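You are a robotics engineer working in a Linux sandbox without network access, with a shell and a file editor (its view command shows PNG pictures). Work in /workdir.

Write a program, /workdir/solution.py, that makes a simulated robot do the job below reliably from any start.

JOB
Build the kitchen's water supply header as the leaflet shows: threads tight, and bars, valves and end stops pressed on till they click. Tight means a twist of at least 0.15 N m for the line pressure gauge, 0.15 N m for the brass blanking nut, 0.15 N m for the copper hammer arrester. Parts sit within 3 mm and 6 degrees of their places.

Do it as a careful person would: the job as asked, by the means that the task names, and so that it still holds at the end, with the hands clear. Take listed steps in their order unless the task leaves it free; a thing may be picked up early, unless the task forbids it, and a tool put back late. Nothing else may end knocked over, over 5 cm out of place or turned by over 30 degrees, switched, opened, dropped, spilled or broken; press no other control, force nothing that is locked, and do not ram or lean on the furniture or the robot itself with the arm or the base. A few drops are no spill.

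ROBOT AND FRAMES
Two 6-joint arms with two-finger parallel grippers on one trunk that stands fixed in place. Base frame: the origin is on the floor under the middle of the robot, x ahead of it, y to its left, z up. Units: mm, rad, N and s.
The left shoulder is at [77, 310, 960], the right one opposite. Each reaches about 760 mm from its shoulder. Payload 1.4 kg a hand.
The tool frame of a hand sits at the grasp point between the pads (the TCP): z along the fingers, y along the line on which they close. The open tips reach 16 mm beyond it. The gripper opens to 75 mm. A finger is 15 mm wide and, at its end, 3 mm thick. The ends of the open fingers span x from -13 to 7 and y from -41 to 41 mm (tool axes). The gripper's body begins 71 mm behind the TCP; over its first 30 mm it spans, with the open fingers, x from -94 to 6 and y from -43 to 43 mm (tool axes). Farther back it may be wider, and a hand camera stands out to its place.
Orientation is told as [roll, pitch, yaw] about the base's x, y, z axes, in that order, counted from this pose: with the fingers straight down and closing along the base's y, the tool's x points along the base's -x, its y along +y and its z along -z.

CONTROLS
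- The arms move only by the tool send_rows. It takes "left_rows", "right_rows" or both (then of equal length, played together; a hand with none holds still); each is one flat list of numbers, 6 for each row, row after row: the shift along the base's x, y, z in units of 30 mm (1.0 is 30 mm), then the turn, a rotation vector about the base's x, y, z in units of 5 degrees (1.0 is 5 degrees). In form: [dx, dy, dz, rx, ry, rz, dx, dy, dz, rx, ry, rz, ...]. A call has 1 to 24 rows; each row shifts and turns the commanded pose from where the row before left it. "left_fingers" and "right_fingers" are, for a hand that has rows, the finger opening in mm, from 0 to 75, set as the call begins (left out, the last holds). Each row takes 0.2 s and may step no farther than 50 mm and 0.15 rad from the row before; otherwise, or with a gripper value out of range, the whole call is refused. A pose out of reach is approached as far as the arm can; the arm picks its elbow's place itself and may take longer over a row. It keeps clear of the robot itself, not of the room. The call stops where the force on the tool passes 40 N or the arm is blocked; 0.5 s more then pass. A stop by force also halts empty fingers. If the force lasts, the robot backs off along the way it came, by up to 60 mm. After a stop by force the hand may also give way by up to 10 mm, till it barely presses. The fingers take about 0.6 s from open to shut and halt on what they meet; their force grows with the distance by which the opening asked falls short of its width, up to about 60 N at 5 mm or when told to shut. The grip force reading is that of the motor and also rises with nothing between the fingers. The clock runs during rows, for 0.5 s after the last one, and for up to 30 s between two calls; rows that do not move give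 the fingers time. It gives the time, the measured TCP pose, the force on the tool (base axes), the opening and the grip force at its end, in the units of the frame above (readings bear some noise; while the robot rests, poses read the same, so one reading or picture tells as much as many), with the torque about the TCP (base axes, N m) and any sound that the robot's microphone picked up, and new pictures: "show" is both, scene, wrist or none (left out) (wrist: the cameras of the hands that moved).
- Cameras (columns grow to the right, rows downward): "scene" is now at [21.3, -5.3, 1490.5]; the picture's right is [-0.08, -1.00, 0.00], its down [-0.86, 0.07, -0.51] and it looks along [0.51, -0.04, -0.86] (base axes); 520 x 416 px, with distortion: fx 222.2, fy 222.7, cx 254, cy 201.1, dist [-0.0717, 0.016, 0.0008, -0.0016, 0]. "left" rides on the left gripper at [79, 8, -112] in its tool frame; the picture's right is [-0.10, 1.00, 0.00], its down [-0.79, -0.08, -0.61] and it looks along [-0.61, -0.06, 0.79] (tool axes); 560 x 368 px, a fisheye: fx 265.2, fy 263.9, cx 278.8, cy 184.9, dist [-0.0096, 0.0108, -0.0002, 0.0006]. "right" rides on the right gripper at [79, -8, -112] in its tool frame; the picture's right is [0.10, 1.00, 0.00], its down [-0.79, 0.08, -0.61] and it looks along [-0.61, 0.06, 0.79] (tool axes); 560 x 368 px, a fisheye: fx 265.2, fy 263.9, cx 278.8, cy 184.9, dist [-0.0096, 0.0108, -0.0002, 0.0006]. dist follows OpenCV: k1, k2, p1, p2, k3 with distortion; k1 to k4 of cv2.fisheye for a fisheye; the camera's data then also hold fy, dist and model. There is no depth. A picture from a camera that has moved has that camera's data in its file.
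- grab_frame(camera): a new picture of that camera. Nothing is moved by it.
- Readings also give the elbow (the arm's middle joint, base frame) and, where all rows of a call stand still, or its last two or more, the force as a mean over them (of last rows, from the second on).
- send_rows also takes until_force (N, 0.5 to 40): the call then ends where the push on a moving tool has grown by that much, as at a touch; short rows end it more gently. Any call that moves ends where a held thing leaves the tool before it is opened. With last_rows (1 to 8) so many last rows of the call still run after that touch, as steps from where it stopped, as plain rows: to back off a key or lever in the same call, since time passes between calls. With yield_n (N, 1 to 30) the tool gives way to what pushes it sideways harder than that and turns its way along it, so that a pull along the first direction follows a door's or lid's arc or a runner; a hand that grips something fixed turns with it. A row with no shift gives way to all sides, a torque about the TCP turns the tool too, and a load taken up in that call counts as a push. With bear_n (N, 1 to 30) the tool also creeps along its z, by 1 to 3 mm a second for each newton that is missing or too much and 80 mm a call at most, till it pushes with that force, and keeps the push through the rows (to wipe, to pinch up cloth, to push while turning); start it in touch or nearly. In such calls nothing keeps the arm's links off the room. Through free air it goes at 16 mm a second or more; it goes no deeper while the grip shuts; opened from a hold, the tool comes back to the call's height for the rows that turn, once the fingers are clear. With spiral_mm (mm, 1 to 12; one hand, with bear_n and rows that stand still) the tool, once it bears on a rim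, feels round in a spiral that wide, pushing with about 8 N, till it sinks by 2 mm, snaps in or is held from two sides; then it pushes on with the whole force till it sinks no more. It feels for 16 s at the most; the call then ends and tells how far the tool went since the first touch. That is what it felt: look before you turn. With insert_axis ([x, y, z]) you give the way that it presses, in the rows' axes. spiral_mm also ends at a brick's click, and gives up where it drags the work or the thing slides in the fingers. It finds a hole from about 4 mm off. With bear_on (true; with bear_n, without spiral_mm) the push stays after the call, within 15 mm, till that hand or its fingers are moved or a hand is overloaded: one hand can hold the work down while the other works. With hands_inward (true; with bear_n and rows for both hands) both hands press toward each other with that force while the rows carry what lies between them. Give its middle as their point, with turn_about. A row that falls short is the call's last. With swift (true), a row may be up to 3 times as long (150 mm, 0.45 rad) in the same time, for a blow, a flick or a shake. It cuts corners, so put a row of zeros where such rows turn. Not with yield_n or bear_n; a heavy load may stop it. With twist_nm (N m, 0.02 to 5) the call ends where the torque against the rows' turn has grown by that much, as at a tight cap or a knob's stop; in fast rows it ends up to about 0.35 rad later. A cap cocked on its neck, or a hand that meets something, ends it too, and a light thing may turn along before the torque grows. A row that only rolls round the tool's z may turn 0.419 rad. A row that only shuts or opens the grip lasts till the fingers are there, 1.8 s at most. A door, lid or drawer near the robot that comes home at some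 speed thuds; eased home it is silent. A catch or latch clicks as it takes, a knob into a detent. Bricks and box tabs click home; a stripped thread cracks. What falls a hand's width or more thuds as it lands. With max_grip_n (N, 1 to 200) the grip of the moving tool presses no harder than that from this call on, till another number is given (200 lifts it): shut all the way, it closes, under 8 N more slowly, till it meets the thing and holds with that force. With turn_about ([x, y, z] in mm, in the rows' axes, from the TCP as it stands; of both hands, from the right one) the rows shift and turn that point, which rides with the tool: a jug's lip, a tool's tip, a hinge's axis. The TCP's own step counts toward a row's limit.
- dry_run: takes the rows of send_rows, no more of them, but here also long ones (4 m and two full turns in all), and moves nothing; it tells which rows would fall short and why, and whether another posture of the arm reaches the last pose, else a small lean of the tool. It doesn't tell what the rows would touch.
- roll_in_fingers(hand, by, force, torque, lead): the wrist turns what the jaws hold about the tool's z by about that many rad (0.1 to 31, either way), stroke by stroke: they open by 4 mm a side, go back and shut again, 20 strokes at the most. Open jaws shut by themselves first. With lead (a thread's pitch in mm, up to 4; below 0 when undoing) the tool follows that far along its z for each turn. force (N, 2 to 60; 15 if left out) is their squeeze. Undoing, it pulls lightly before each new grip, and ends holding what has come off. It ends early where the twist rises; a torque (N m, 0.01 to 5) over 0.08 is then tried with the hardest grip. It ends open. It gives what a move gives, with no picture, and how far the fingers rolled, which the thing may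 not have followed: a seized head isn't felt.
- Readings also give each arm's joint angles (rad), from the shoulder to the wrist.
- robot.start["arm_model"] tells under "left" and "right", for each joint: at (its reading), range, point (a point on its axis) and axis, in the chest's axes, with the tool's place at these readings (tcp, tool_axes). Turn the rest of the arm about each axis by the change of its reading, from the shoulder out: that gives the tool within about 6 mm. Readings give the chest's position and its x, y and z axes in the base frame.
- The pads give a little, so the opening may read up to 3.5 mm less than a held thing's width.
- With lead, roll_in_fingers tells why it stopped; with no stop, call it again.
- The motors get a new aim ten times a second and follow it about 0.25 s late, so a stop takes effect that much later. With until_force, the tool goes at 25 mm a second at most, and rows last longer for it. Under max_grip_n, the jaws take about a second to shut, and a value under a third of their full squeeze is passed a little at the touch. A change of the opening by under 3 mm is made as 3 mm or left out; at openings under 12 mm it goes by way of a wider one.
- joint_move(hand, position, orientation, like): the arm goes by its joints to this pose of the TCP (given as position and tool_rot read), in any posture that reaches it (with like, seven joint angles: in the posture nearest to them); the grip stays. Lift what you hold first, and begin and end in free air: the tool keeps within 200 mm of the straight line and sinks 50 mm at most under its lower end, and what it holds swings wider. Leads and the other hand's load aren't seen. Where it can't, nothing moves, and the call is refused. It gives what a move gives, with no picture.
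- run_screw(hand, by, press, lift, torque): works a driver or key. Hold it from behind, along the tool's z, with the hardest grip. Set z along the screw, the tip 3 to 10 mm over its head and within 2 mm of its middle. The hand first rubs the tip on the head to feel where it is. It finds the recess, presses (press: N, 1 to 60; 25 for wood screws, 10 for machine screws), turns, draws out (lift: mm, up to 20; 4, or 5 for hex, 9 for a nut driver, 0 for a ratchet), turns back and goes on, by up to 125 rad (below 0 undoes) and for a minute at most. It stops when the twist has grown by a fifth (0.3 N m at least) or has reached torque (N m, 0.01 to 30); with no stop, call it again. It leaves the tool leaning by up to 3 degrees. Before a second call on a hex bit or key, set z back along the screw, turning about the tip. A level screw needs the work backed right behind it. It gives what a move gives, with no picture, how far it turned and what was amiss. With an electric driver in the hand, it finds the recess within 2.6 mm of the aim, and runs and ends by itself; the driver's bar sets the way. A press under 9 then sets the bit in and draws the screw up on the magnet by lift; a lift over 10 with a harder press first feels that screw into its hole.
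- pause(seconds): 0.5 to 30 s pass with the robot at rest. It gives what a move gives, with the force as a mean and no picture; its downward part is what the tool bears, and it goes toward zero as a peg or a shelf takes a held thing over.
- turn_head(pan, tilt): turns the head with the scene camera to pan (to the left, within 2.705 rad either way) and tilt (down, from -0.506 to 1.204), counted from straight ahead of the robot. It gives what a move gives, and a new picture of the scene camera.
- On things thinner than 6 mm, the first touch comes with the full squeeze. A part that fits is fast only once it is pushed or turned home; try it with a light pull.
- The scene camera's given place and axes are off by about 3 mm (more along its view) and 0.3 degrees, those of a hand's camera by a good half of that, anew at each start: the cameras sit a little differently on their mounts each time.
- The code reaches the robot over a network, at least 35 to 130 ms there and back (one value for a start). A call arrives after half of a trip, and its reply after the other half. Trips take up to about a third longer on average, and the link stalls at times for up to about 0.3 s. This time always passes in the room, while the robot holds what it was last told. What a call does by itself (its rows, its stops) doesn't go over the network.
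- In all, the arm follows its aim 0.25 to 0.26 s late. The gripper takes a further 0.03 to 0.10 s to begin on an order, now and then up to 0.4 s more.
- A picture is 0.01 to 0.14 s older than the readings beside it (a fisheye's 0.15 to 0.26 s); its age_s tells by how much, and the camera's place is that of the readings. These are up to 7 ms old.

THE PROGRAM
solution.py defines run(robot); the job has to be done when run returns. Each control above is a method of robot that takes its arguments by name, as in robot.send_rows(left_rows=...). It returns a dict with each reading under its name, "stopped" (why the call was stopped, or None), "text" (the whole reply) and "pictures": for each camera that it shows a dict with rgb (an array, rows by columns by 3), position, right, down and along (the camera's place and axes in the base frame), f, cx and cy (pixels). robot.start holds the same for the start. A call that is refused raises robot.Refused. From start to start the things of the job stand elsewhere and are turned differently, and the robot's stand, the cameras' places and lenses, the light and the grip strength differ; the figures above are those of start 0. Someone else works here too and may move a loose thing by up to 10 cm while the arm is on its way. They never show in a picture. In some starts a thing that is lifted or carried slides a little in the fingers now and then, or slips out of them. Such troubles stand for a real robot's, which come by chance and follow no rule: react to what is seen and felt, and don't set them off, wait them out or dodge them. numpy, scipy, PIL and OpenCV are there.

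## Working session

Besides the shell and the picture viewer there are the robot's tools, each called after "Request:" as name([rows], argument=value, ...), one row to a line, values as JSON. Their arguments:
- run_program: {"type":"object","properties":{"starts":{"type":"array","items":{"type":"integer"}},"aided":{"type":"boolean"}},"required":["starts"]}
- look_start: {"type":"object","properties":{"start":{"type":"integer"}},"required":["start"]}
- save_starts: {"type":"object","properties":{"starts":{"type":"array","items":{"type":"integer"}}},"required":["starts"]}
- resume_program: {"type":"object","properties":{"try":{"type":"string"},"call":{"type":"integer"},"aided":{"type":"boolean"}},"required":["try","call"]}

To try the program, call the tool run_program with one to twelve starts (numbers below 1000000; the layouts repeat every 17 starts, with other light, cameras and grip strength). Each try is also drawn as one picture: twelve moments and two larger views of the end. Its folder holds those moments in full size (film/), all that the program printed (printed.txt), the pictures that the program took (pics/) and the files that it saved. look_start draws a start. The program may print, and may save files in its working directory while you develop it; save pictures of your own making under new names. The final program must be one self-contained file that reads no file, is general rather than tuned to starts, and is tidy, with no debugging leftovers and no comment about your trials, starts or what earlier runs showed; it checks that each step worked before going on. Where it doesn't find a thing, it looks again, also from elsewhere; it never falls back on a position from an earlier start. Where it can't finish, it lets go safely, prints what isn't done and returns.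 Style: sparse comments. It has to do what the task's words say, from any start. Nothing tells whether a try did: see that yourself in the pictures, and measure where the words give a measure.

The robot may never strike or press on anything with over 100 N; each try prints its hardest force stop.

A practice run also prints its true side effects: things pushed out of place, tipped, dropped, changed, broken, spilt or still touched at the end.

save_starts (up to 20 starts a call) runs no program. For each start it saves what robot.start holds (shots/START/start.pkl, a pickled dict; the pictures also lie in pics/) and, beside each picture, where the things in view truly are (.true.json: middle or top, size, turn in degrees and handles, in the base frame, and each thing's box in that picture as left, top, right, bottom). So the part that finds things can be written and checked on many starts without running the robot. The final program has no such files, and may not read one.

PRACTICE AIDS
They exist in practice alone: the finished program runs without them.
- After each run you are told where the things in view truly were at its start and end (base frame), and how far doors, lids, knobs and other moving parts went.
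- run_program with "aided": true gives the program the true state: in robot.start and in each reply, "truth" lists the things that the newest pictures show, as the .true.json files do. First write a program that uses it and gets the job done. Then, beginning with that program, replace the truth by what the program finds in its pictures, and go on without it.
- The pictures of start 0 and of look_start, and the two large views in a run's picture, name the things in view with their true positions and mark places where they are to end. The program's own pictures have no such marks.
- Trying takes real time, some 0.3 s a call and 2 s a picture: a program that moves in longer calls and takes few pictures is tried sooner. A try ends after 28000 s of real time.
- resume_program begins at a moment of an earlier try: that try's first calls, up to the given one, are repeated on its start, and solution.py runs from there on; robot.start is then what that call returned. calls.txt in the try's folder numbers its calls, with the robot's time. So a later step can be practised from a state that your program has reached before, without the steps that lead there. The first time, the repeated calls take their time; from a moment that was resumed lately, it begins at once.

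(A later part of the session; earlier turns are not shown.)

View /workdir/runs/036_start163/film.png

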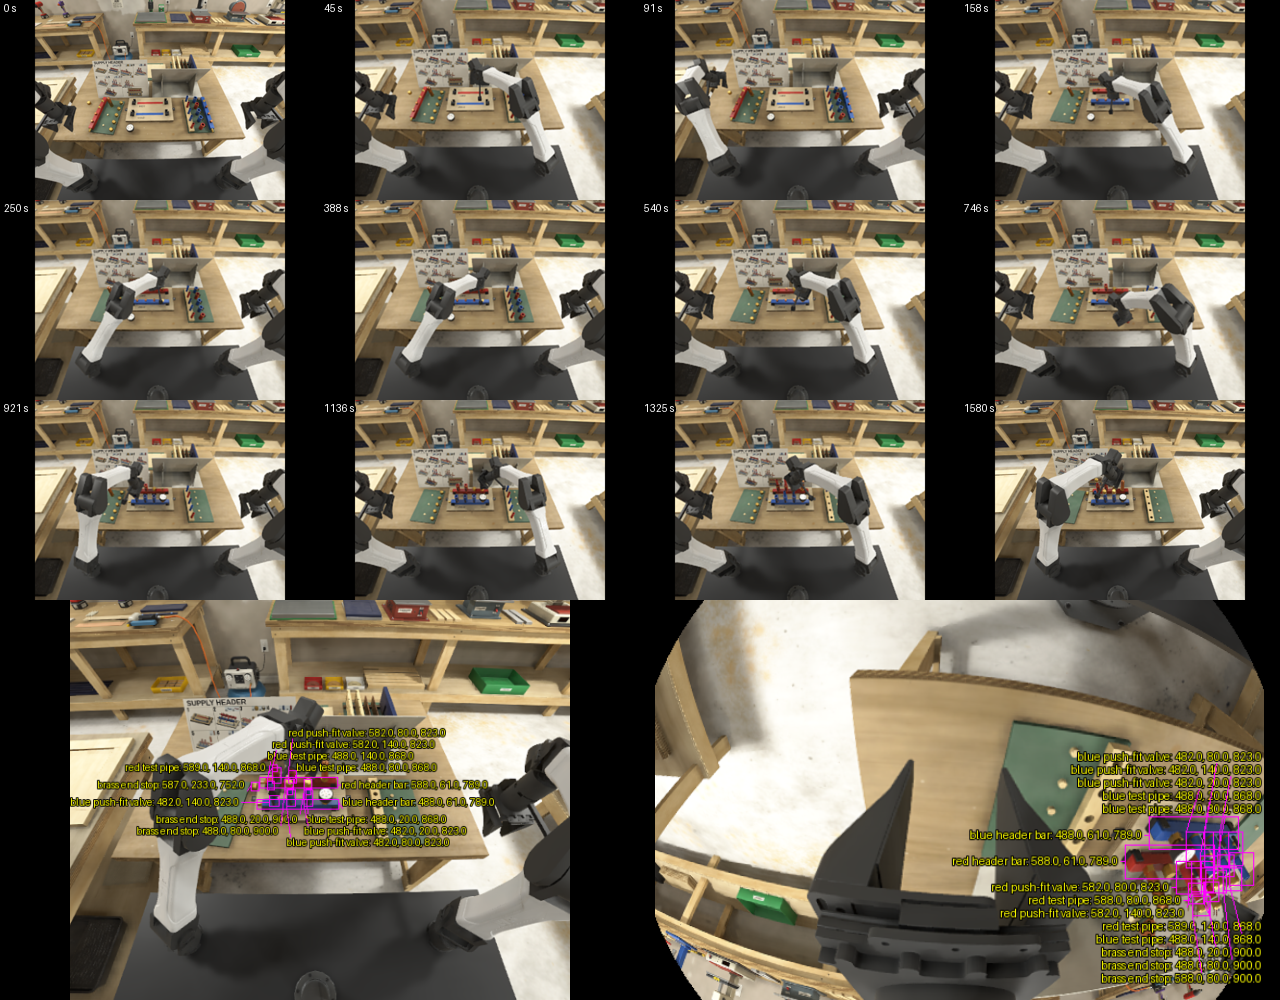

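```bash
cd /workdir/runs; for d in 02[5-9]_* 03*; do [ -f $d/log.txt ] || continue; awk -v d=$d '/^LEG/{leg=$2" "$3" "$4" "$5} /^!!.*(left the tool|in the fingers)/{ if (!p) {printf "%s | %s | %s %s %s %s %s %s %s", d,leg,$2,$3,$4,$5,$6,$7,$8; p=1}} /examine/{ if(p){ last=$0 } } /^LEG|GAVE|no way/{ if(p){ sub(/.*examine/,"",last); print " ->" last; p=0; last=""} } END{if(p)print " (end) " last}' $d/log.txt; done | cut -c1-210
```

```text
027_start85 | stop left True 1.1 | #874 t=1429.7 Stopped('stopped in row 5 (left -> stop [524.5 294.2 749.4] [-0. -0.  1.] 7 65 43 10
027_start86 | red valve right True | #584 t=1195.7 Trouble('the red valve sits badly ->
027_start91 | gauge right True 0.3 | #292 t=555.6 Stopped('stopped in row 8 (right (end)   #922 t=2170.9 examine gauge [668.2 123.6 775.3] [ 0.4  0.9 -0.2] 4 20 -7 0
027_start94 | stop left True 2.7 | #962 t=1629.6 Lost("the stop isn't in the -> stop [383.  93. 751.] [0.8 0.5 0. ] 1 68 59 28
027_start99 | red bar left True | #68 t=151.2 Stopped('stopped in row 5 (left -> red bar [553.3 441.4 749.4] [0. 0. 1.] 14 72 150 0
028_start85 | red valve left True | #175 t=315.6 Trouble('the red valve sits badly ->
028_start99 | red valve right False | #441 t=754.0 Stopped('stopped in row 8 (right -> red valve [425.2 -56.3 751.8] [-0.9  0.5 -0. ] 5 68 84 0
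028_start99 | red valve right False | #464 t=814.1 Stopped('stopped in row 8 (right -> red valve [461.4   3.4 751.8] [-0.6  0.8  0. ] 5 62 70 0
030_start111 | red valve left True | #455 t=772.7 Stopped('stopped in row 7 (left -> red valve [479.8 -74.1 769.4] [-0.9  0.  -0.3] 6 67 88 0
030_start111 | red valve left False | #519 t=896.8 Trouble('the red valve sits badly ->
030_start22 | blue valve right False | #498 t=917.6 Stopped('stopped in row 4 (right -> blue valve [ 497.6 -275.7  762.5] [-0.1  1.  -0. ] 7 68 94 0
030_start22 | blue valve left True | #553 t=1030.8 Trouble('the blue valve sits badly ->
032_start125 | red pipe left True | #703 t=1308.7 Trouble('the red pipe sits badly ->
035_start141 | stop left True 1.1 | #763 t=1354.2 Stopped('stopped in row 13 (left -> stop [645.2 308.  748.7] [ 0. -1.  0.] 7 71 51 33
035_start142 | red valve right False | #425 t=746.3 Lost("the red valve isn't in (end)   #432 t=756.6 examine red valve [ 319.5 -324.6  748.7] [0.9 0.1 0.3] 1 9 -41 0
035_start145 | arrester left True 2.5 | #589 t=982.2 Trouble('the arrester sits badly in ->
035_start150 | red valve left False | #607 t=1001.9 Trouble('the red valve sits badly ->
036_start154 | stop left True 1.1 | #916 t=1613.0 Stopped('stopped in row 6 (left -> stop [517.7 197.9 768. ] [ 0.  0. -1.] 7 68 51 36
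036_start154 | stop left True 4.0 | #963 t=1709.5 Trouble('the stop sits badly in ->
036_start155 | blue valve right True | #453 t=808.5 Stopped('stopped in row 5 (right -> blue valve [ 429.6 -243.6  748.5] [-0. -0.  1.] 7 70 80 0
036_start159 | blue bar right False | #103 t=200.8 Stopped('stopped in row 4 (right -> blue bar [ 540.1 -435.6  747.8] [-0.  -0.1  1. ] 15 65 112 0
036_start159 | blue valve right True | #476 t=877.2 Trouble("the blue valve can't be -> blue valve [ 445.8 -167.5  751.2] [-0.6  0.8  0. ] 6 66 93 0
036_start163 | stop left True 1.1 | #838 t=1419.5 Stopped('stopped in row 8 (left -> stop [602.7 231.5 751.6] [-1.   0.1  0. ] 7 70 45 26
036_start163 | stop left True 1.1 | #856 t=1453.5 Stopped('stopped in row 1 (left -> stop [481.8 290.6 749.3] [-0.  0.  1.] 7 71 53 17
```

```bash
cd /workdir/runs; grep -n -E "^!!|^LEG" 036_start159/log.txt | cut -c1-200 | head -50; echo; grep -n -B6 -A8 "something is in the way" 036_start155/log.txt | cut -c1-200 | head -40
```

```text
9:LEG red bar left True 0.4 h [-30.   0.  41.] from (65, 45) to (-20, 45) [635.8   2.7 765.8] [-0. -0.  1.]
25:LEG blue bar right False 2.6 h [-30.   0.  41.] from (-110, 28) to (50, 35) [ 515.8 -507.5  739.4] [0. 0. 1.]
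28:!! #103 t=200.8 Stopped('stopped in row 4 (right hand): the held thing left the tool; the commanded pose is now the measured one')
30:!! #104 t=201.6 Lost("the blue bar isn't in the fingers")
34:LEG blue bar right False 2.7 h [-30.   0.  41.] from (-115, 23) to (50, 30) [ 515.8 -507.5  739.4] [0. 0. 1.]
38:LEG blue bar right True 0.2 h [30.  0. 41.] from (-60, 25) to (30, 25) [535.8   2.2 765.8] [-0. -0.  1.]
54:LEG nut right True 1.8 h [ 0.  0. 17.] from (35, 50) to (30, 49) [635.8 -27.4 793.6] [ 0. -0.  1.]
143:LEG gauge right True 0.3 h [ 0.  0. 39.] from (52, 35) to (50, 35) [536.1 -87.8 793.5] [-0. -0.  1.]
207:LEG red valve right True 1.8 h [ 0.  0. 40.] from (77, 60) to (-10, 59) [635.9  32.7 793.5] [ 0. -0.  1.]
225:LEG red valve right False 9.8 h [-0.8  2.3 59.2] from (10, -4) to (70, 68) [435.9 162.5 739.4] [0. 0. 1.]
228:!! #430 t=789.5 Trouble('the red valve has to be taken another way')
230:LEG red valve right False 8.5 h [-1.2  2.1 49.2] from (11, -5, 5) to (80, 68) [435.9 162.5 739.4] [0. 0. 1.]
237:LEG red valve left True 0.5 h [ 0.  0. 40.] from (-49, 45) to (-10, 44) [635.6  92.7 793.6] [ 0. -0.  1.]
255:LEG blue valve right True 0.5 h [ 0.  0. 40.] from (77, 40) to (-10, 40) [535.6  32.2 793.8] [ 0. -0.  1.]
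259:!! #476 t=877.2 Trouble("the blue valve can't be made out in the fingers")
262:!! #485 t=890.6 Lost("the blue valve didn't stay where it was put")
266:LEG blue valve right True 2.2 h [ 0.   0.  53.6] from (129, -37, -4) to (10, 52) [535.5  32.1 793.8] [ 0. -0.  1.]
282:!! #512 t=944.0 Trouble("the blue valve hasn't clicked")
284:LEG blue valve left False 11.1 h [0. 0. 2.] from (-91, 75) to (30, -15) [420.9 177.  752.4] [-0.9 -0.5  0. ]
287:!! #515 t=959.2 Trouble('the blue valve has to be taken another way')
289:LEG blue valve right False 12.5 h [0. 0. 2.] from (94, 52) to (90, -38) [ 395.8 -128.5  752.4] [-0. -1.  0.]
292:!! #518 t=974.6 Trouble('the blue valve has to be taken another way')
294:LEG blue valve left False 11.2 h [0. 0. 2.] from (-94, 75) to (30, -15) [420.9 176.9 752.4] [-0.9 -0.5  0. ]
301:LEG blue valve left False 5.9 h [-0.5  1.5 57.3] from (-145, -37) to (40, 52) [435.8 162.5 739.4] [0. 0. 1.]
308:LEG blue valve left True 0.4 h [ 0.  0. 40.] from (-89, 30) to (-20, 30) [535.5  32.1 793.8] [ 0. -0.  1.]
326:LEG blue valve right True 0.4 h [ 0.  0. 40.] from (77, 30) to (-10, 30) [535.8 -27.8 793.7] [ 0. -0.  1.]
343:LEG blue valve right True 2.6 h [ 0.  0. 40.] from (67, 65) to (-20, 65) [535.2  92.2 793.9] [ 0. -0.  1.]
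362:LEG arrester left False 2.6 h [ 0.  0. 45.] from (4, 25) to (10, 25) [395.8  42.4 739.4] [0. 0. 1.]
366:LEG arrester right True 0.4 h [ 0.  0. 45.] from (1, 44) to (40, 44) [636.3 -87.4 793.3] [ 0. -0.  1.]
445:LEG red pipe left True 0.5 h [ 0.  0. 52.] from (-59, 50) to (-20, 50) [635.8  32.4 830.1] [0. 0. 1.]
456:LEG red pipe right True 0.9 h [ 0.  0. 52.] from (73, 60) to (30, 60) [636.   92.8 830.1] [0. 0. 1.]
467:LEG blue pipe right True 0.3 h [ 0.  0. 52.] from (-56, 40) to (30, 40) [535.4  32.1 830.2] [0. 0. 1.]
478:LEG blue pipe right True 0.3 h [ 0.  0. 52.] from (22, 30) to (30, 30) [535.9 -28.2 830.1] [0. 0. 1.]
489:LEG blue pipe right True 0.4 h [ 0.  0. 52.] from (7, 50) to (30, 50) [535.5  92.3 830.4] [0. 0. 1.]
500:LEG stop left True 1.3 h [ 0.  0. 20.] from (-41, 50) to (-30, 50) [635.5  32.3 887.1] [0. 0. 1.]
502:!! #845 t=1549.3 Lost("the stop isn't where it was")
506:LEG stop left True 1.3 h [ 0.  0. 20.] from (-43, 50) to (-30, 50) [635.4  32.4 887.1] [0. 0. 1.]
521:LEG stop left True 1.3 h [ 0.  0. 20.] from (-16, 50) to (0, 50) [636.4  92.7 887.1] [0. 0. 1.]
537:LEG stop left True 1.1 h [ 0.  0. 20.] from (47, 35) to (-20, 35) [535.   32.1 887.2] [0. 0. 1.]
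553:LEG stop left True 1.2 h [ 0.  0. 20.] from (58, 40) to (-40, 40) [535.8 -28.2 887.1] [0. 0. 1.]
569:LEG stop left True 1.0 h [ 0.  0. 20.] from (-71, 30) to (-30, 30) [535.7  92.4 887.3] [0. 0. 1.]

42-  #120 t=214.2 lower nut 0 [0. 0. 0.] [-0.1  0.6  9.2  0.2 -0.1  1.6]
43-  #121 look nut q [57, 58, 58, 57, 56, 57, 57, 58, 57] [583.7  22.  802.6] [  0.3  -0.4 -59.3] inhand [ 0.2  0.3 14.1] (49, 34)
44-  #121 t=214.2 lower nut 0 [0. 0. 0.] [-0.9  0.1  9.  -0.1 -1.   1.1]
45-  #123 look nut q [56, 52, 56, 57, 48, 56, 57, 37, 39] [584.5  22.5 802. ] [   0.2   -0.4 -112.4] inhand [ 0.4  0.3 14.1] (49, 33)
46-  #126 t=222.1 stroke nut left [ 0.  0. 17.] 90.0 57
47-  #128 look nut q [64, 65, 58] [583.7  21.  802.3] [  -0.2   -0.2 -112.7]
48:!! #134 t=233.3 Trouble('something is in the way at the nut')
49:something is in the way at the nut
50-  #134 t=233.3 stroke nut right [ 0.  0. 17.] 90.0 57
51-  #137 look nut q [60, 59, 53] [584.8  21.5 801.8] [   0.1    0.5 -112.1]
52-  #143 t=252.2 turn right [-0.8  0.8  0.2  0.4  0.4  0.4] 1.4 1.0 [5.9 3.5 0.7] 27.2
53-  #145 t=256.9 screw nut 1 8.4 0 90.0 0.9
54-  #147 t=261.2 turn right [-0.5  0.7  0.1  0.1  0.3  0.4] 1.6 2.4 [-8.4 -8.8  3.2] 26.9
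55-  #149 t=266.0 screw nut 2 8.0 0 180.0 1.0
56-  #151 t=270.4 turn right [0.8 0.4 1.  0.3 0.2 0.4] 1.2 1.6 [-5.7 -6.1  2. ] 26.9
57-  #153 t=275.2 screw nut 3 7.6 0 270.0 1.3
```

```bash
cd /workdir/dev; cat t37.py; python3 t37.py 036_start155 127 135 | cut -c1-220; sed -n 250,312p ../runs/036_start159/log.txt | cut -c1-200
```

```text
from harness import *
import sys
run,a,b=sys.argv[1],int(sys.argv[2]),int(sys.argv[3])
f=open('/workdir/runs/'+run+'/calls.pkl','rb')
while True:
    try:n,name,kw,d=pickle.load(f)
    except Exception:break
    if n>b:break
    if n>=a:
        side='left' if 'left_rows' in kw or kw.get('camera')=='left' else 'right'
        pr(n,name,side,len(kw.get(side+'_rows',[]))//6,kw.get(side+'_fingers'),d.get('time'),*[np.array(d[side+k])*m for k,m in(('_position',1),('_tool_rot',57.3),('_wrist_force',1),('_finger_gap',1),('_finger_force',1)) if side+k in d],notes(d) if name!='grab_frame' else '')
127 send_rows left 15 57.0 226.0 [581.9  14.2 861.8] [ -2.7 -45.5  24.9] [ 1.9 -1.3  0.6] 57.3 0.1 []
128 grab_frame left 0 None None 
129 send_rows left 6 None 228.2 [579.5  11.4 824.9] [ -1.9 -44.8  24.4] [-6.4  6.1 -0.2] 57.3 0.1 []
130 send_rows left 1 None 229.0 [583.6  13.1 831. ] [ -2.7 -45.1  25.3] [ 10.9 -10.4  -2.1] 57.3 0.0 []
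131 send_rows left 1 None 229.8 [581.9  12.1 831.6] [ -2.7 -45.1  25.1] [ 4.8 -3.7 -0.1] 57.3 0.0 []
132 send_rows left 1 None 230.7 [581.6  11.8 832.5] [ -2.9 -45.2  25.2] [12.3 -9.6 -0.8] 57.3 0.1 []
133 send_rows left 1 None 231.5 [579.   14.4 823.5] [ -1.9 -44.7  24.2] [-5.6  5.2  0.9] 57.3 0.1 []
134 send_rows left 6 None 233.3 [578.5  17.  870.1] [ -1.9 -44.8  24.2] [ 0.4 -0.6 -1.2] 57.3 0.0 []
135 send_rows left 19 None 238.0 [280.3 459.5 965.8] [ 0.8 -3.5  3.8] [ 1.5  0.1 -0.5] 57.3 0.0 []
  #462 t=848.3 press red valve 19 [ 0.  -1.4 18.6] [-1.4  1.  -0.9  0.1  0.1 -0.1]
  #466 t=853.4 lever red valve -4.0 20.0 20.0
  #466 look red valve q [70] [635.6  92.6 793.5] [  -1.2   -0.3 -179.7]
  #466 t=853.4 check red valve [-0.   0.1 -0.1] [0.3 0.1 0. ]
== checkpoint 05 at call 466 t=853.4 cpu 74
LEG blue valve right True 0.5 h [ 0.  0. 40.] from (77, 40) to (-10, 40) [535.6  32.2 793.8] [ 0. -0.  1.]
  #469 t=862.3 lever blue valve 0.0 18.2 18.2
  #469 look blue valve q [73] [ 462.2 -320.6  749.2] [  0.2   0.1 -96.8]
  #476 look blue valve q [18, 23, 25] [535.   29.7 817.5] [  -0.7   -0.6 -179.6] inhand [ 0.2 -1.  38.8] (170, 40)
!! #476 t=877.2 Trouble("the blue valve can't be made out in the fingers")
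the blue valve can't be made out in the fingers
  #485 look blue valve q [19, 23] [ 436.  -157.8  739.4] [  0.   -0.  140.1]
!! #485 t=890.6 Lost("the blue valve didn't stay where it was put")
the blue valve didn't stay where it was put
  #489 t=899.3 examine blue valve [ 437.7 -157.7  739.9] [-0.  0.  1.] 1 25 -9 0
  #493 t=911.0 examine blue valve [ 445.8 -167.5  751.2] [-0.6  0.8  0. ] 6 66 93 0
LEG blue valve right True 2.2 h [ 0.   0.  53.6] from (129, -37, -4) to (10, 52) [535.5  32.1 793.8] [ 0. -0.  1.]
  #495 t=917.4 lever blue valve 4.0 18.5 18.5
  #495 look blue valve q [64] [ 445.7 -167.3  751.8] [-28.9 -88.7 -51. ]
  #501 t=929.0 lever blue valve -4.0 21.0 21.0
  #501 look blue valve q [66] [533.6  31.2 821.2] [  2.7   1.5 179.8] inhand [ 1.1 -0.1 55. ] (-168, 54)
  #503 t=932.9 lower blue valve 0 [0. 0. 0.] [-7.3 -1.4  5.6 -0.5  1.8  0.8]
  #504 t=932.9 lever blue valve 4.0 20.5 20.5
  #504 look blue valve q [47, 41, 72] [535.4  31.8 800.4] [ -9.5  -2.7 174.8] inhand [ 0.4 -0.4 54.8] (-162, 46)
  #504 t=932.9 lower blue valve 0 [0. 0. 0.] [-0.1 -0.3  6.7  1.7 -6.3 -5.2]
  #505 t=935.4 press blue valve 4 [-0.1  0.5  5.3] [-1.1  0.4 -0.2 -0.   0.5  0.2]
  #506 t=936.8 press blue valve 9 [-0.3  0.  10.6] [-0.2  0.7 -0.3  0.1  0.4 -0. ]
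  #507 t=938.2 press blue valve 14 [ 2.6  1.7 14. ] [-2.3  1.8 -1.2  0.1  0.2  0.3]
  #508 t=939.7 press blue valve 19 [-0.6  1.9 18.2] [-3.9  0.4 -3.9  0.1  0.6  0.4]
  #512 t=944.0 lever blue valve 4.0 16.3 16.3
  #512 look blue valve q [73] [535.3  32.3 793.5] [ -0.   -0.2 178.8]
  #512 t=944.0 check blue valve [ 0.2 -0.1 -0.3] [ 0.   0.1 -1.5]
!! #512 t=944.0 Trouble("the blue valve hasn't clicked")
the blue valve hasn't clicked
LEG blue valve left False 11.1 h [0. 0. 2.] from (-91, 75) to (30, -15) [420.9 177.  752.4] [-0.9 -0.5  0. ]
  #515 t=959.2 lever blue valve 20.0 27.1 22.6
  #515 look blue valve q [57, 58] [535.6  32.  851.4] [ -25.6 -177.8    0.4]
!! #515 t=959.2 Trouble('the blue valve has to be taken another way')
the blue valve has to be taken another way
LEG blue valve right False 12.5 h [0. 0. 2.] from (94, 52) to (90, -38) [ 395.8 -128.5  752.4] [-0. -1.  0.]
  #518 t=974.6 lever blue valve 352.0 18.5 15.7
  #518 look blue valve q [73] [535.3  31.9 851.7] [  -5.6 -179.8    0.1]
!! #518 t=974.6 Trouble('the blue valve has to be taken another way')
the blue valve has to be taken another way
LEG blue valve left False 11.2 h [0. 0. 2.] from (-94, 75) to (30, -15) [420.9 176.9 752.4] [-0.9 -0.5  0. ]
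  #521 t=990.0 lever blue valve 16.0 21.7 21.5
  #521 look blue valve q [65] [535.2  32.1 851.4] [  -6.6 -179.7    0.2]
  #527 t=1002.4 lever blue valve 28.0 18.2 17.5
  #527 look blue valve q [67] [420.5 177.4 767. ] [ 83.  -43.5 -53.8] inhand [-0.3 -1.2  3.4] (97, -104)
  #533 t=1009.8 lever blue valve 0.0 21.8 21.8
  #533 look blue valve q [53, 58] [421.9 174.8 752.8] [ 89.8 -29.7 -57.7]
LEG blue valve left False 5.9 h [-0.5  1.5 57.3] from (-145, -37) to (40, 52) [435.8 162.5 739.4] [0. 0. 1.]
  #536 t=1022.3 lever blue valve 348.0 11.9 6.6
  #536 look blue valve q [57, 58] [421.8 174.8 752.6] [ 89.1 -29.3 -57. ]
  #543 t=1037.2 lever blue valve 352.0 13.5 13.4
  #543 look blue valve q [56, 56, 56] [432.2 162.2 752.2] [  0.6   1.1 108.1] inhand [-0.   0.8 57.4] (-68, 53)
  #549 t=1044.3 lever blue valve 352.0 16.3 14.5
  #549 look blue valve q [70] [436.7 163.3 739.4] [ -0.   -0.2 110.8]
LEG blue valve left True 0.4 h [ 0.  0. 40.] from (-89, 30) to (-20, 30) [535.5  32.1 793.8] [ 0. -0.  1.]
  #551 t=1050.4 lever blue valve 0.0 13.9 13.9
  #551 look blue valve q [76] [436.7 163.4 739.4] [ -0.    0.3 111.3]
  #556 t=1059.7 lever blue valve 0.0 11.5 11.5
  #556 look blue valve q [69] [534.8  31.5 819.3] [  -0.2    1.8 -179.8] inhand [ 1.2 -0.4 38.5] (160, 30)
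```

```bash
cd /workdir; python3 dev/sh.py 2 1 0,0,1120,736 runs/036_start159/ov_0476_right.jpg runs/036_start159/ov_0485_right.jpg runs/036_start159/ov_0515_left.jpg runs/036_start155/ov_0128_left.jpg; cat dev/sh.py; python3 -c "
import cv2;print(cv2.imread('/workdir/runs/036_start159/ov_0476_right.jpg').shape)"; cd dev; python3 t37.py 036_start159 470 486 | cut -c1-200
```

```text
import sys,cv2
from sheet import sheet
# usage: sh.py cols scale x0,y0,x1,y1 files...
cols=int(sys.argv[1]);s=float(sys.argv[2]);c=[int(x) for x in sys.argv[3].split(',')]
ims=[cv2.imread(f)[c[1]:c[3],c[0]:c[2]] for f in sys.argv[4:]]
sheet(ims,'/workdir/v/a.png',cols,s,[f.split('/')[-1][:-4] for f in sys.argv[4:]])
(736, 1120, 3)
470 send_rows right 8 None 865.2 [ 457.5 -332.5  798.3] [ -2.9 -40.3  72.7] [-1.3  0.6  1.1] 43.6 0.1 []
471 send_rows right 1 None 866.0 [ 457.5 -332.1  797.3] [ -2.9 -40.   73.3] [-4.9  2.2  1.2] 43.6 0.1 []
472 send_rows right 1 0.0 867.6 [ 457.9 -333.6  797.2] [ -2.5 -40.   72.9] [-1.1  0.8 -0.9] 24.4 52.2 []
473 send_rows right 3 None 869.3 [ 459.6 -334.5  827.1] [ -3.  -39.9  73.2] [ 1.  -1.  -0.1] 22.0 50.5 []
474 send_rows right 24 None 875.0 [524.2 -33.9 915.7] [ -2.8 -34.    0.9] [-6.  -3.8 -2.5] 21.8 50.9 []
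475 send_rows right 8 None 877.2 [529.9  41.7 873.7] [  6.5 -41.5 -15.8] [-5.8 -4.8 -1.6] 21.8 51.1 []
476 grab_frame right 0 None None 
477 send_rows right 1 0.0 878.4 [529.9  41.9 874. ] [  6.6 -41.5 -15.9] [-1.9 -1.5 -0.6] 21.8 50.4 []
478 send_rows right 2 None 879.6 [532.   40.1 895.4] [  6.8 -41.7 -16.3] [-4.8 -4.7 -2.8] 21.8 50.6 []
479 send_rows right 18 None 883.9 [ 433.6 -146.2  804.7] [  7.4 -39.8 -56.8] [-4.2 -2.6 -0.2] 21.8 50.6 []
480 send_rows right 3 None 885.1 [ 432.7 -144.6  793.6] [  7.2 -39.7 -56.4] [-2.2 -1.8  2.4] 21.8 50.8 []
481 send_rows right 4 None 886.5 [ 433.8 -145.8  788.9] [  6.9 -39.4 -56.4] [0.8 2.2 0.2] 21.8 50.8 []
482 send_rows right 2 None 887.5 [ 433.3 -144.8  789.8] [  6.9 -39.7 -56.1] [-1.  -0.2 -0.6] 21.8 51.3 []
483 send_rows right 1 56.0 888.5 [ 433.3 -144.9  789.6] [  6.8 -39.9 -56.1] [-0.8  0.2  1.1] 56.0 0.0 []
484 send_rows right 7 None 890.6 [ 434.4 -144.6  844.8] [  7.  -39.4 -56.3] [ 0.5  0.7 -1. ] 56.0 0.0 []
485 grab_frame right 0 None None 
486 send_rows right 12 75.0 894.1 [ 455.5 -149.2  871.1] [ 1.6 -3.6 -2.9] [-2.2 -0.7  1. ] 74.8 0.1 []
```

View /workdir/v/a.png

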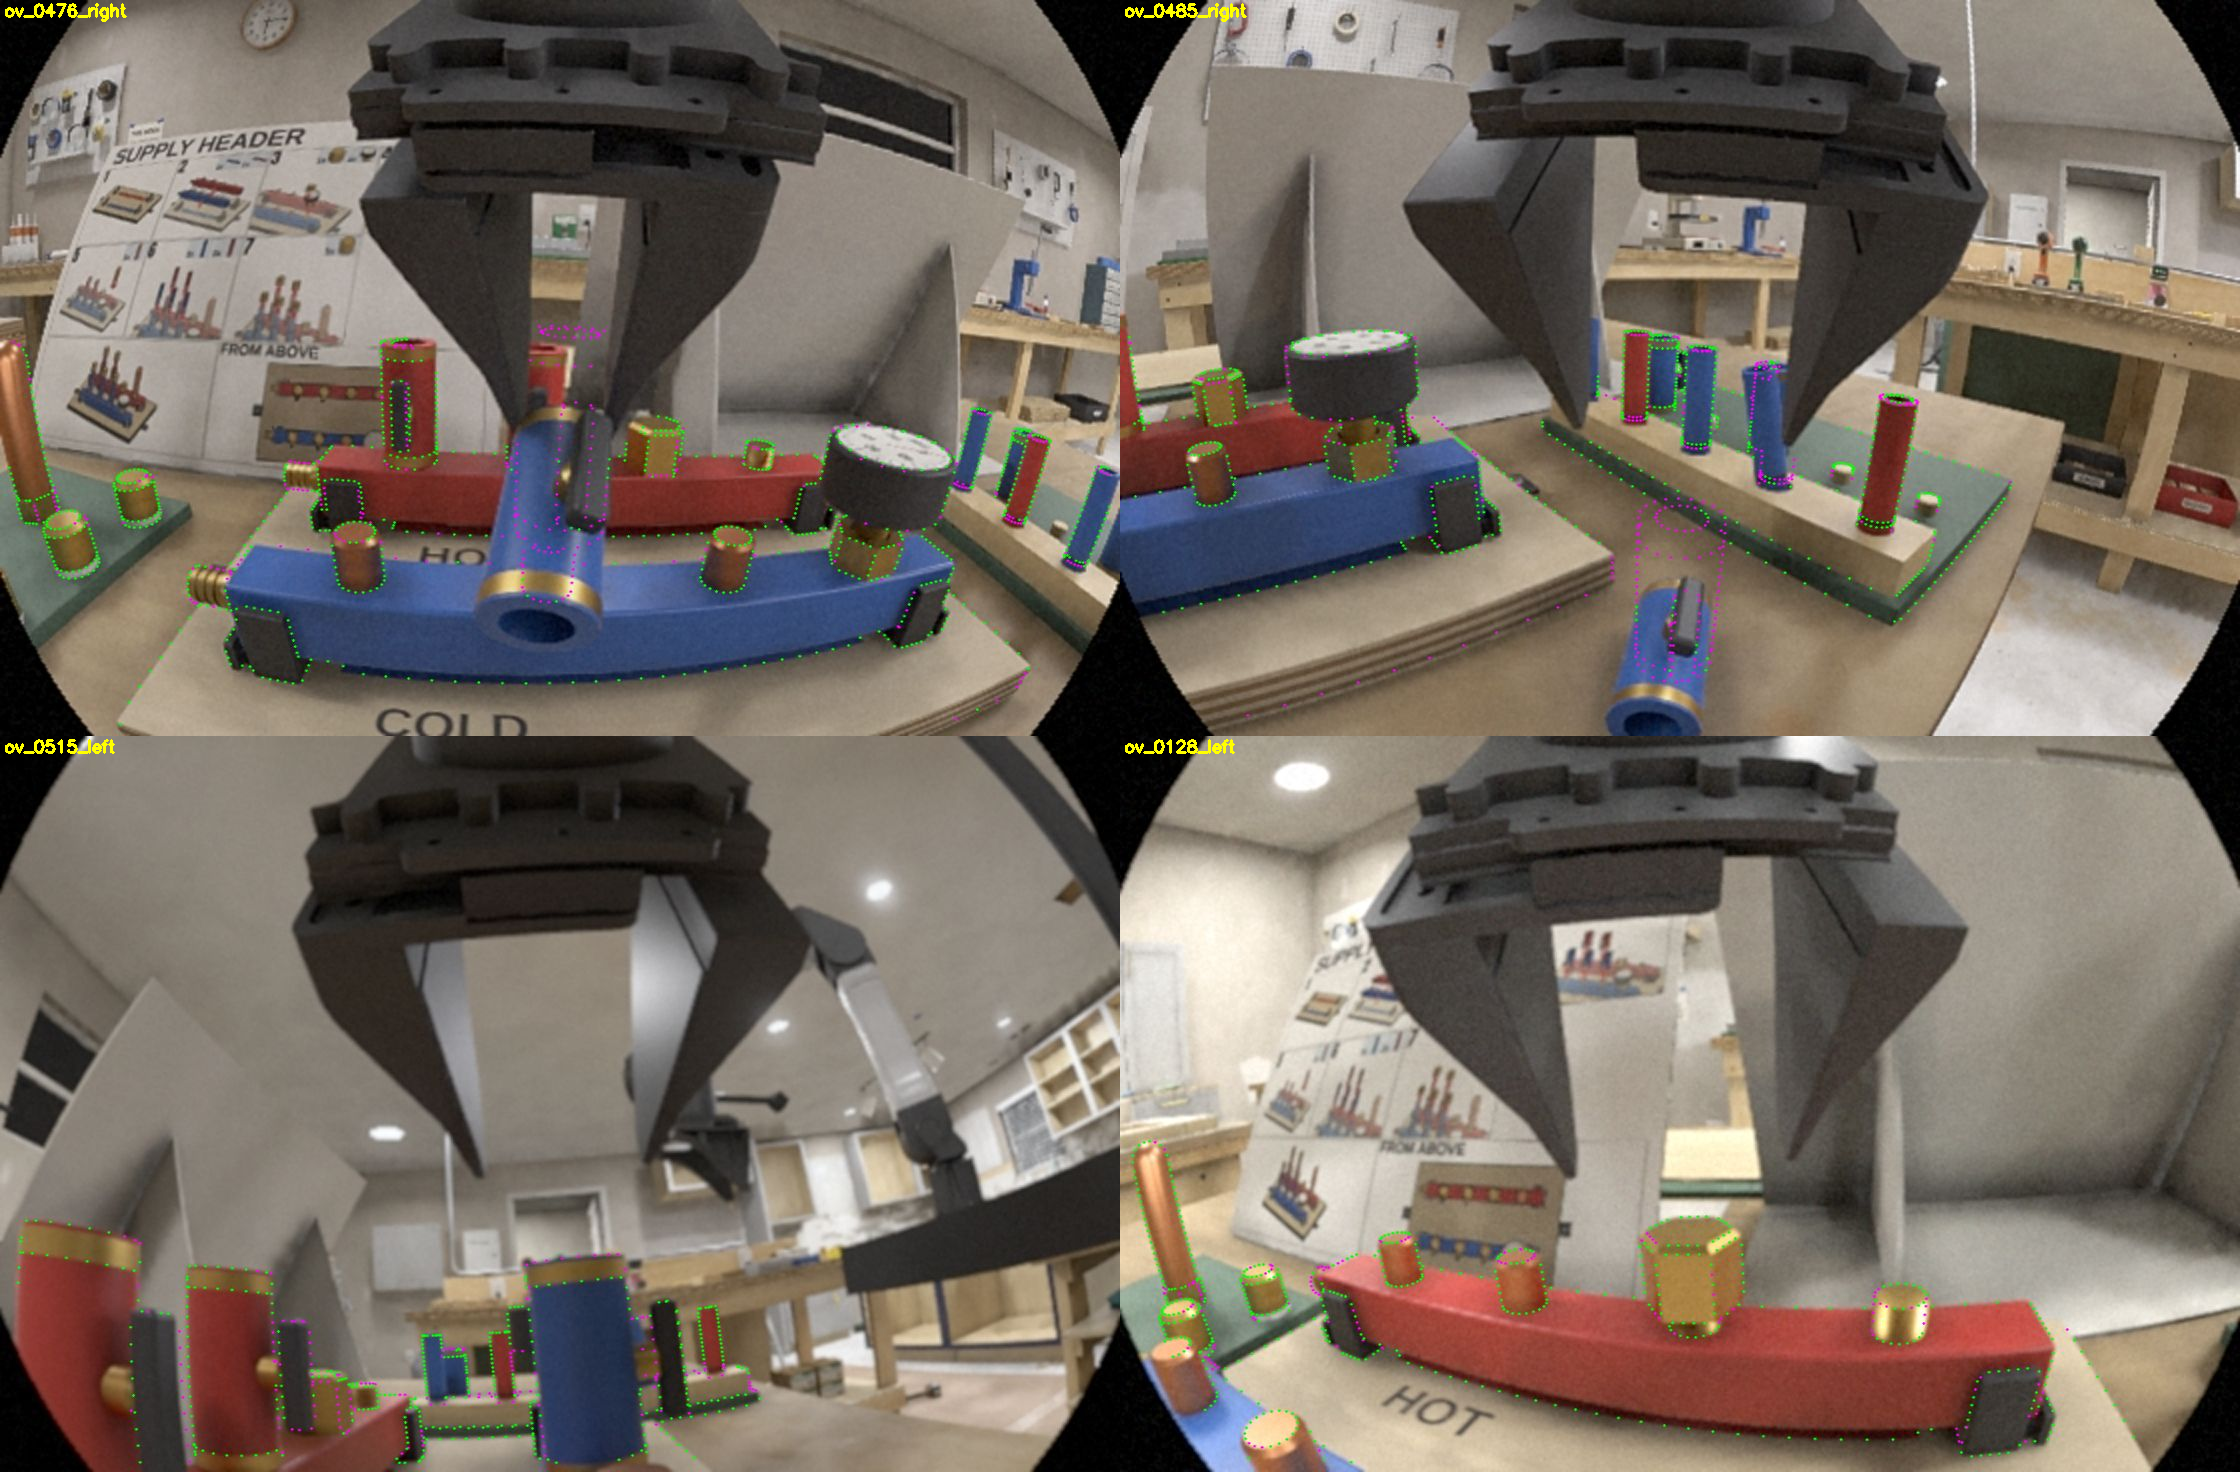

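```bash
cd /workdir/dev; grep -n -A48 "#916 t" ../runs/036_start154/log.txt | cut -c1-200; python3 t37.py 036_start154 945 953 | cut -c1-200;  python3 t37.py 036_start154 974 982 | cut -c1-200; grep -n -B14 -A6 "can't be found')" ../runs/036_start154/log.txt | cut -c1-200
```

```text
536:!! #916 t=1613.0 Stopped('stopped in row 6 (left hand): the held thing left the tool; the commanded pose is now the measured one')
537-stopped in row 6 (left hand): the held thing left the tool; the commanded pose is now the measured one
538-!! #917 t=1613.8 Lost("the stop isn't in the fingers")
539-the stop isn't in the fingers
540-  #923 t=1622.8 examine stop [574.  182.6 824.8] [-0.1  0.  -1. ] 1 22 -10 0
541-  #928 t=1635.6 examine stop [517.7 197.9 768. ] [ 0.  0. -1.] 7 68 51 36
542-LEG stop left False 9.4 h [-1.6  0.   9.3] from (-1, 52) to (-120, -38) [343.5  25.7 751.9] [0.5 0.9 0. ]
543-  #930 look stop q [69] [516.6 198.2 765.9] [179.9  -1.3  -0.2]
544-  #937 look stop q [71] [343.1  24.1 762.9] [-46.8  81.2  46.9] inhand [-1.1 -0.2  8.8] (180, -127)
545-  #943 look stop q [73] [344.1  26.3 751.5] [-45.5  80.5  46.7]
546-LEG stop left True 1.9 h [ 0.  0. 20.] from (59, -29) to (-20, 60) [590.8  86.2 887.4] [0. 0. 1.]
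547-  #946 look stop q [72] [344.2  26.1 751.2] [-45.2  79.7  47.1]
548-  #947  ['the left forearm leant on something, up to 6 N']
549-  #948  ['the left forearm leant on something, up to 5 N']
550-  #949  ['the left forearm leant on something, up to 6 N']
551-  #950  ['the left forearm leant on something, up to 5 N']
552-  #951  ['the left forearm leant on something, up to 4 N']
553-!! #952 t=1684.8 Trouble('something is in the way at the stop')
554-something is in the way at the stop
555-LEG stop left True 4.0 h [ 0.  0. 20.] from (-121, 13) to (90, -75) [590.8  86.2 887.4] [0. 0. 1.]
556-  #955 look stop q [69] [344.1  26.2 751.3] [-44.4  80.7  45.8]
557-  #963 look stop q [26, 29, 60] [590.7  68.9 921.1] [-22.4 -20.  -89.1] inhand [-6.2 -0.2 22.5] (-179, -48)
558-  #963 look red pipe q [60] [590.5  86.1 830.7] [  0.   -1.3 -90. ]
559-!! #963 t=1709.5 Trouble('the stop sits badly in the fingers')
560-the stop sits badly in the fingers
561-  #973 look stop q [66] [ 404.3 -123.7  751.5] [-125.5    2.   125.9]
562-LEG stop left True 5.7 h [-3.8 -0.7 12. ] from (-2, 15, -9) to (90, -75) [590.7  86.2 887.4] [0. 0. 1.]
563-  #975 look stop q [70] [ 403.9 -123.3  751.5] [-125.3    1.2  126.8]
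564-!! #981 t=1738.3 Trouble('something is in the way at the stop')
565-something is in the way at the stop
566-LEG stop left False 6.1 h [-3.7  0.  21.6] from (-2, 52) to (-130, -38) [390.  117.  739.6] [0. 0. 1.]
567-  #984 look stop q [57, 53] [ 404.1 -124.4  750.7] [-122.7    3.6  127.5]
568-  #992 look stop q [74] [387.3 118.2 748.5] [ 0.6  0.5 50.3] inhand [-1.3 -0.5 20.6] (180, -38)
569-  #998 look stop q [72] [390.7 117.3 739.7] [-0.  0. 50.]
570-LEG stop left True 1.2 h [ 0.  0. 20.] from (30, 40) to (0, 40) [590.7  86.3 887.4] [0. 0. 1.]
571-  #1001 look stop q [67] [390.2 117.1 740. ] [ 0.1 -0.1 50. ]
572-  #1006 look stop q [60] [591.1  86.2 923.7] [ 0.5  0.2 20.2] inhand [ 0.2  0.2 19.7] (-20, 40)
573-  #1006 look red pipe q [58] [590.6  86.8 830.3] [ 0.4 -0.5 20. ]
574-  #1009 t=1786.3 lower stop 0 [-0.  -0.1  0. ] [-5.3  1.9  2.2  0.7  1.8 -0.3]
575-  #1010 look stop q [66] [586.2  88.3 889.5] [ 0.9  0.7 20.1] inhand [-0.   0.3 19.7] (-20, 39)
576-  #1010 t=1786.3 lower stop 0 [-0.  -0.1  0. ] [-4.5  2.1  2.1  0.8  0.8  0.1]
577-  #1011 t=1788.4 press stop 4 [0.2 0.  6.3] [ 0.5 -0.1  1.2 -0.2 -0.2  0.3]
578-  #1012 t=1789.8 press stop 9 [-5.2  1.5  8.2] [ 0.6 -0.2  2.  -0.   0.   0.1]
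579-  #1013 t=1791.2 press stop 14 [ 0.6 -0.5 15.7] [ 0.8 -0.3  2.3 -0.1 -0.   0.2]
580-  #1014  ['heard: snap']
581-  #1014 t=1792.5 press stop 19 [-1.6  1.2 19.1] [-1.3  1.2 -0.   0.3  0.5  0.2]
582-  #1018 look stop q [70] [590.6  86.7 887.4] [ 0.1 -0.1 20. ]
583-  #1018 look red pipe q [44, 42] [590.7  86.5 830.4] [-0.6  0.2 20. ]
584-  #1018 t=1797.2 check stop [-0.1  0.4 -0. ] [ 0.1 -0.1 20. ]
945 send_rows left 11 42.6 1676.9 [355.1  51.1 804.8] [ 5.3 29.8 64.4] [-6.2  1.2  1.9] 42.9 0.1 []
946 grab_frame left 0 None None 
947 send_rows left 7 None 1679.2 [366.6  48.6 765.3] [ 2.7 28.8 63.5] [0.  1.2 0.9] 42.9 0.0 ['the left forearm leant on something, up to 6 N']
948 send_rows left 1 None 1680.0 [364.8  49.5 763.2] [ 3.4 28.9 63.8] [0.5 2.  1.8] 42.9 0.1 ['the left forearm leant on something, up to 5 N']
949 send_rows left 1 None 1680.8 [364.1  49.8 761.5] [ 3.6 28.9 64. ] [-0.2  2.   2.9] 42.9 0.0 ['the left forearm leant on something, up to 6 N']
950 send_rows left 1 None 1681.6 [361.7  50.5 760.3] [ 3.9 28.9 64.1] [1.5 1.4 1.7] 42.9 0.0 ['the left forearm leant on something, up to 5 N']
951 send_rows left 1 None 1682.4 [361.6  50.7 760.3] [ 4.  28.7 64.1] [3.1 1.7 1. ] 42.9 0.0 ['the left forearm leant on something, up to 4 N']
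952 send_rows left 9 None 1684.8 [353.1  52.4 829.4] [ 5.9 28.6 64.3] [-0.4  0.5 -1.1] 42.9 0.0 []
953 send_rows left 24 42.6 1692.4 [346.9  53.9 821.2] [  -3.4  -13.3 -112.3] [ 2.7 -1.1 -0.7] 42.9 0.1 []
974 send_rows left 10 34.6 1731.0 [ 393.8 -112.8  799.8] [ -8.5 -12.2   2.6] [ 5.9 -9.2  0.4] 34.8 0.0 []
975 grab_frame left 0 None None 
976 send_rows left 6 None 1733.1 [ 392.9 -113.6  774.5] [ -8.8 -11.9   3.6] [-1.7  1.   4.5] 35.1 0.5 []
977 send_rows left 1 None 1733.9 [ 390.7 -114.2  774.2] [ -8.4 -11.6   3.3] [-10.7  11.9   5.2] 35.1 1.3 []
978 send_rows left 1 None 1734.7 [ 392.9 -113.2  774. ] [ -8.6 -12.1   3.5] [-1.6 -0.1  8. ] 35.1 1.0 []
979 send_rows left 1 None 1735.5 [ 393.8 -112.9  774. ] [ -8.5 -12.    3.6] [-4.8  2.8  6.4] 35.1 1.3 []
980 send_rows left 1 None 1736.3 [ 393.8 -113.1  773.5] [ -8.5 -12.2   3.6] [-4.   0.6  8.7] 35.1 1.2 []
981 send_rows left 7 None 1738.3 [ 394.7 -112.5  814. ] [ -8.8 -12.1   3. ] [-0.5 -0.3 -0.9] 34.8 0.0 []
982 send_rows left 1 None 1741.2 [ 393.8 -113.3  815.2] [ -9.2 -12.    2.7] [ 1.1 -0.6 -0.1] 34.8 0.0 []
```

```bash
cd /workdir/dev; grep -n -B5 -A6 -E "stopped in|^!!" ../runs/036_start165/log.txt | cut -c1-240 | head -70
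```

```text
250-  #452 t=787.9 press red valve 14 [-2.4  0.2 14.8] [ 0.1 -0.5 -1.2 -0.1 -0.   0. ]
251-  #453 t=789.3 press red valve 19 [ 1.2 -1.7 16.6] [-1.4  0.3 -2.9 -0.   0.2  0.1]
252-  #457 t=793.8 lever red valve 0.0 13.2 13.2
253-  #457 look red valve q [70] [636.3  86.1 793.1] [  -0.1    0.6 -179.5]
254-  #457 t=793.8 check red valve [-0.7  0.2 -0.5] [-0.2  0.7  0.4]
255:!! #457 t=793.8 Trouble("the red valve hasn't clicked")
256-the red valve hasn't clicked
257-LEG red valve left False 13.6 h [ 0.  0. 15.] from (-30, 45) to (-10, 45) [395.7 -83.8 797.3] [ 0. -0. -1.]
258-  #459 t=802.2 lever red valve 0.0 14.4 14.4
259-  #459 look red valve q [69] [636.8  85.4 851. ] [  -0.2 -179.7   -0.6]
260-  #464 t=812.1 lever red valve 0.0 12.5 12.5
261-  #464 look red valve q [53, 52, 52] [394.7 -83.6 812.8] [-31.  176.5  -1.5] inhand [-0.2 -0.  16.6] (30, -136)
--
285-  #506 look red valve q [68] [635.3  86.9 805. ] [  -1.5    0.6 -179.3] inhand [ 0.5 -0.1 39. ] (161, 40)
286-  #506 t=890.1 lower red valve 0 [0. 0. 0.] [-0.2  0.3 11.4  0.2  0.2  0.5]
287-  #507 t=892.4 press red valve 4 [-8.7  2.1  5.3] [ 0.4  0.2  4.8 -0.  -0.1  0. ]
288-  #508 t=893.9 press red valve 9 [-7.4  1.6  8.9] [ 0.7  0.2  3.9 -0.1 -0.2 -0.1]
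289-  #509 t=895.3 press red valve 14 [-3.   2.1 13.9] [-0.4  0.3  2.9 -0.1 -0.  -0. ]
290:  #510 stopped in row 4 (left hand): the force on the tool passed its limit at 40 N (the readings are from after the stop); the commanded pose is now the measured one ['heard: snap']
291:pressing the red valve: stopped in row 4 (left hand): the force on the tool passed its limit at 40 N (the readings are from after the stop); the commanded pose is now the measured one
292-  #514 t=901.0 lever red valve 0.0 13.2 13.2
293-  #514 look red valve q [71] [636.2  86.8 793.2] [  -0.1    0.7 -179.1]
294-  #514 t=901.0 check red valve [-0.7 -0.2 -0.3] [-0.3  0.7  0.7]
295-== checkpoint 05 at call 514 t=901.0 cpu 91
296-LEG blue valve right True 0.6 h [ 0.  0. 40.] from (83, 40) to (-10, 40) [535.4  26.4 793.6] [ 0. -0.  1.]
297-  #518 t=910.5 lever blue valve 0.0 16.5 16.5
--
359-  #604 look blue valve q [67] [535.2  86.7 805.3] [  0.9  -0.2 179.7] inhand [ 1.6  0.1 38.5] (-180, 25)
360-  #604 t=1057.5 lower blue valve 0 [0. 0. 0.] [-0.2  0.3 11.6  0.1  0.3 -0.3]
361-  #605 t=1059.9 press blue valve 4 [-1.9  1.1  5.4] [-0.  -0.1  6.1  0.3 -0.1  0. ]
362-  #606 t=1061.3 press blue valve 9 [-8.1  3.8  9. ] [ 0.2 -0.6  4.  -0.1 -0.1 -0.1]
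363-  #607 t=1062.7 press blue valve 14 [ 1.2 -0.3 15.3] [ 0.7 -0.7  4.  -0.2 -0.2  0.1]
364:  #608 stopped in row 4 (left hand): the force on the tool passed its limit at 40 N (the readings are from after the stop); the commanded pose is now the measured one ['heard: snap']
365:pressing the blue valve: stopped in row 4 (left hand): the force on the tool passed its limit at 40 N (the readings are from after the stop); the commanded pose is now the measured one
366-  #612 t=1067.9 lever blue valve 0.0 13.1 13.1
367-  #612 look blue valve q [65] [535.6  86.4 793.7] [ -0.3   0.4 179.9]
368-  #612 t=1067.9 check blue valve [-0.2 -0.   0. ] [ 0.4  0.4 -0.1]
369-== checkpoint 08 at call 612 t=1067.9 cpu 113
370-LEG arrester left False 2.6 h [ 0.  0. 45.] from (4, 25) to (0, 25) [435.7  76.5 739.3] [0. 0. 1.]
371-  #614 t=1072.0 bearings left 44 43 274
--
528-  #886 look blue pipe q [65] [535.4  86.1 829.6] [ 0.1  0.9 50. ]
529-  #886 t=1479.9 check blue pipe [-0.1 -0.1 -0.6] [ 0.1  0.9 50. ]
530-== checkpoint 14 at call 886 t=1479.9 cpu 132
531-LEG stop left True 1.3 h [ 0.  0. 20.] from (-40, 50) to (-20, 50) [635.9  26.  886.9] [0. 0. 1.]
532-  #889 look stop q [7, 16] [571.3 250.1 749.3] [-0.  -0.   0.1]
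533:!! #889 t=1489.1 Lost("the stop isn't where it was")
534-the stop isn't where it was
535-  #896 t=1503.5 examine stop [568.5 257.8 774.6] [ 0. -0. -1.] 1 9 -26 0
536-  #900 t=1511.5 examine stop [586.2 276.3 749.5] [0. 0. 1.] 7 54 33 5
537-LEG stop left True 1.3 h [ 0.  0. 20.] from (36, 54) to (-20, 55) [635.9  26.2 886.9] [0. 0. 1.]
538-  #902 look stop q [66] [586.8 276.5 749.1] [-0.4  0.5  8.3]
539-  #909 look stop q [59] [636.7  24.5 925.8] [  0.    0.8 -47. ] inhand [-0.3 -0.2 19.2] (27, 55)
```

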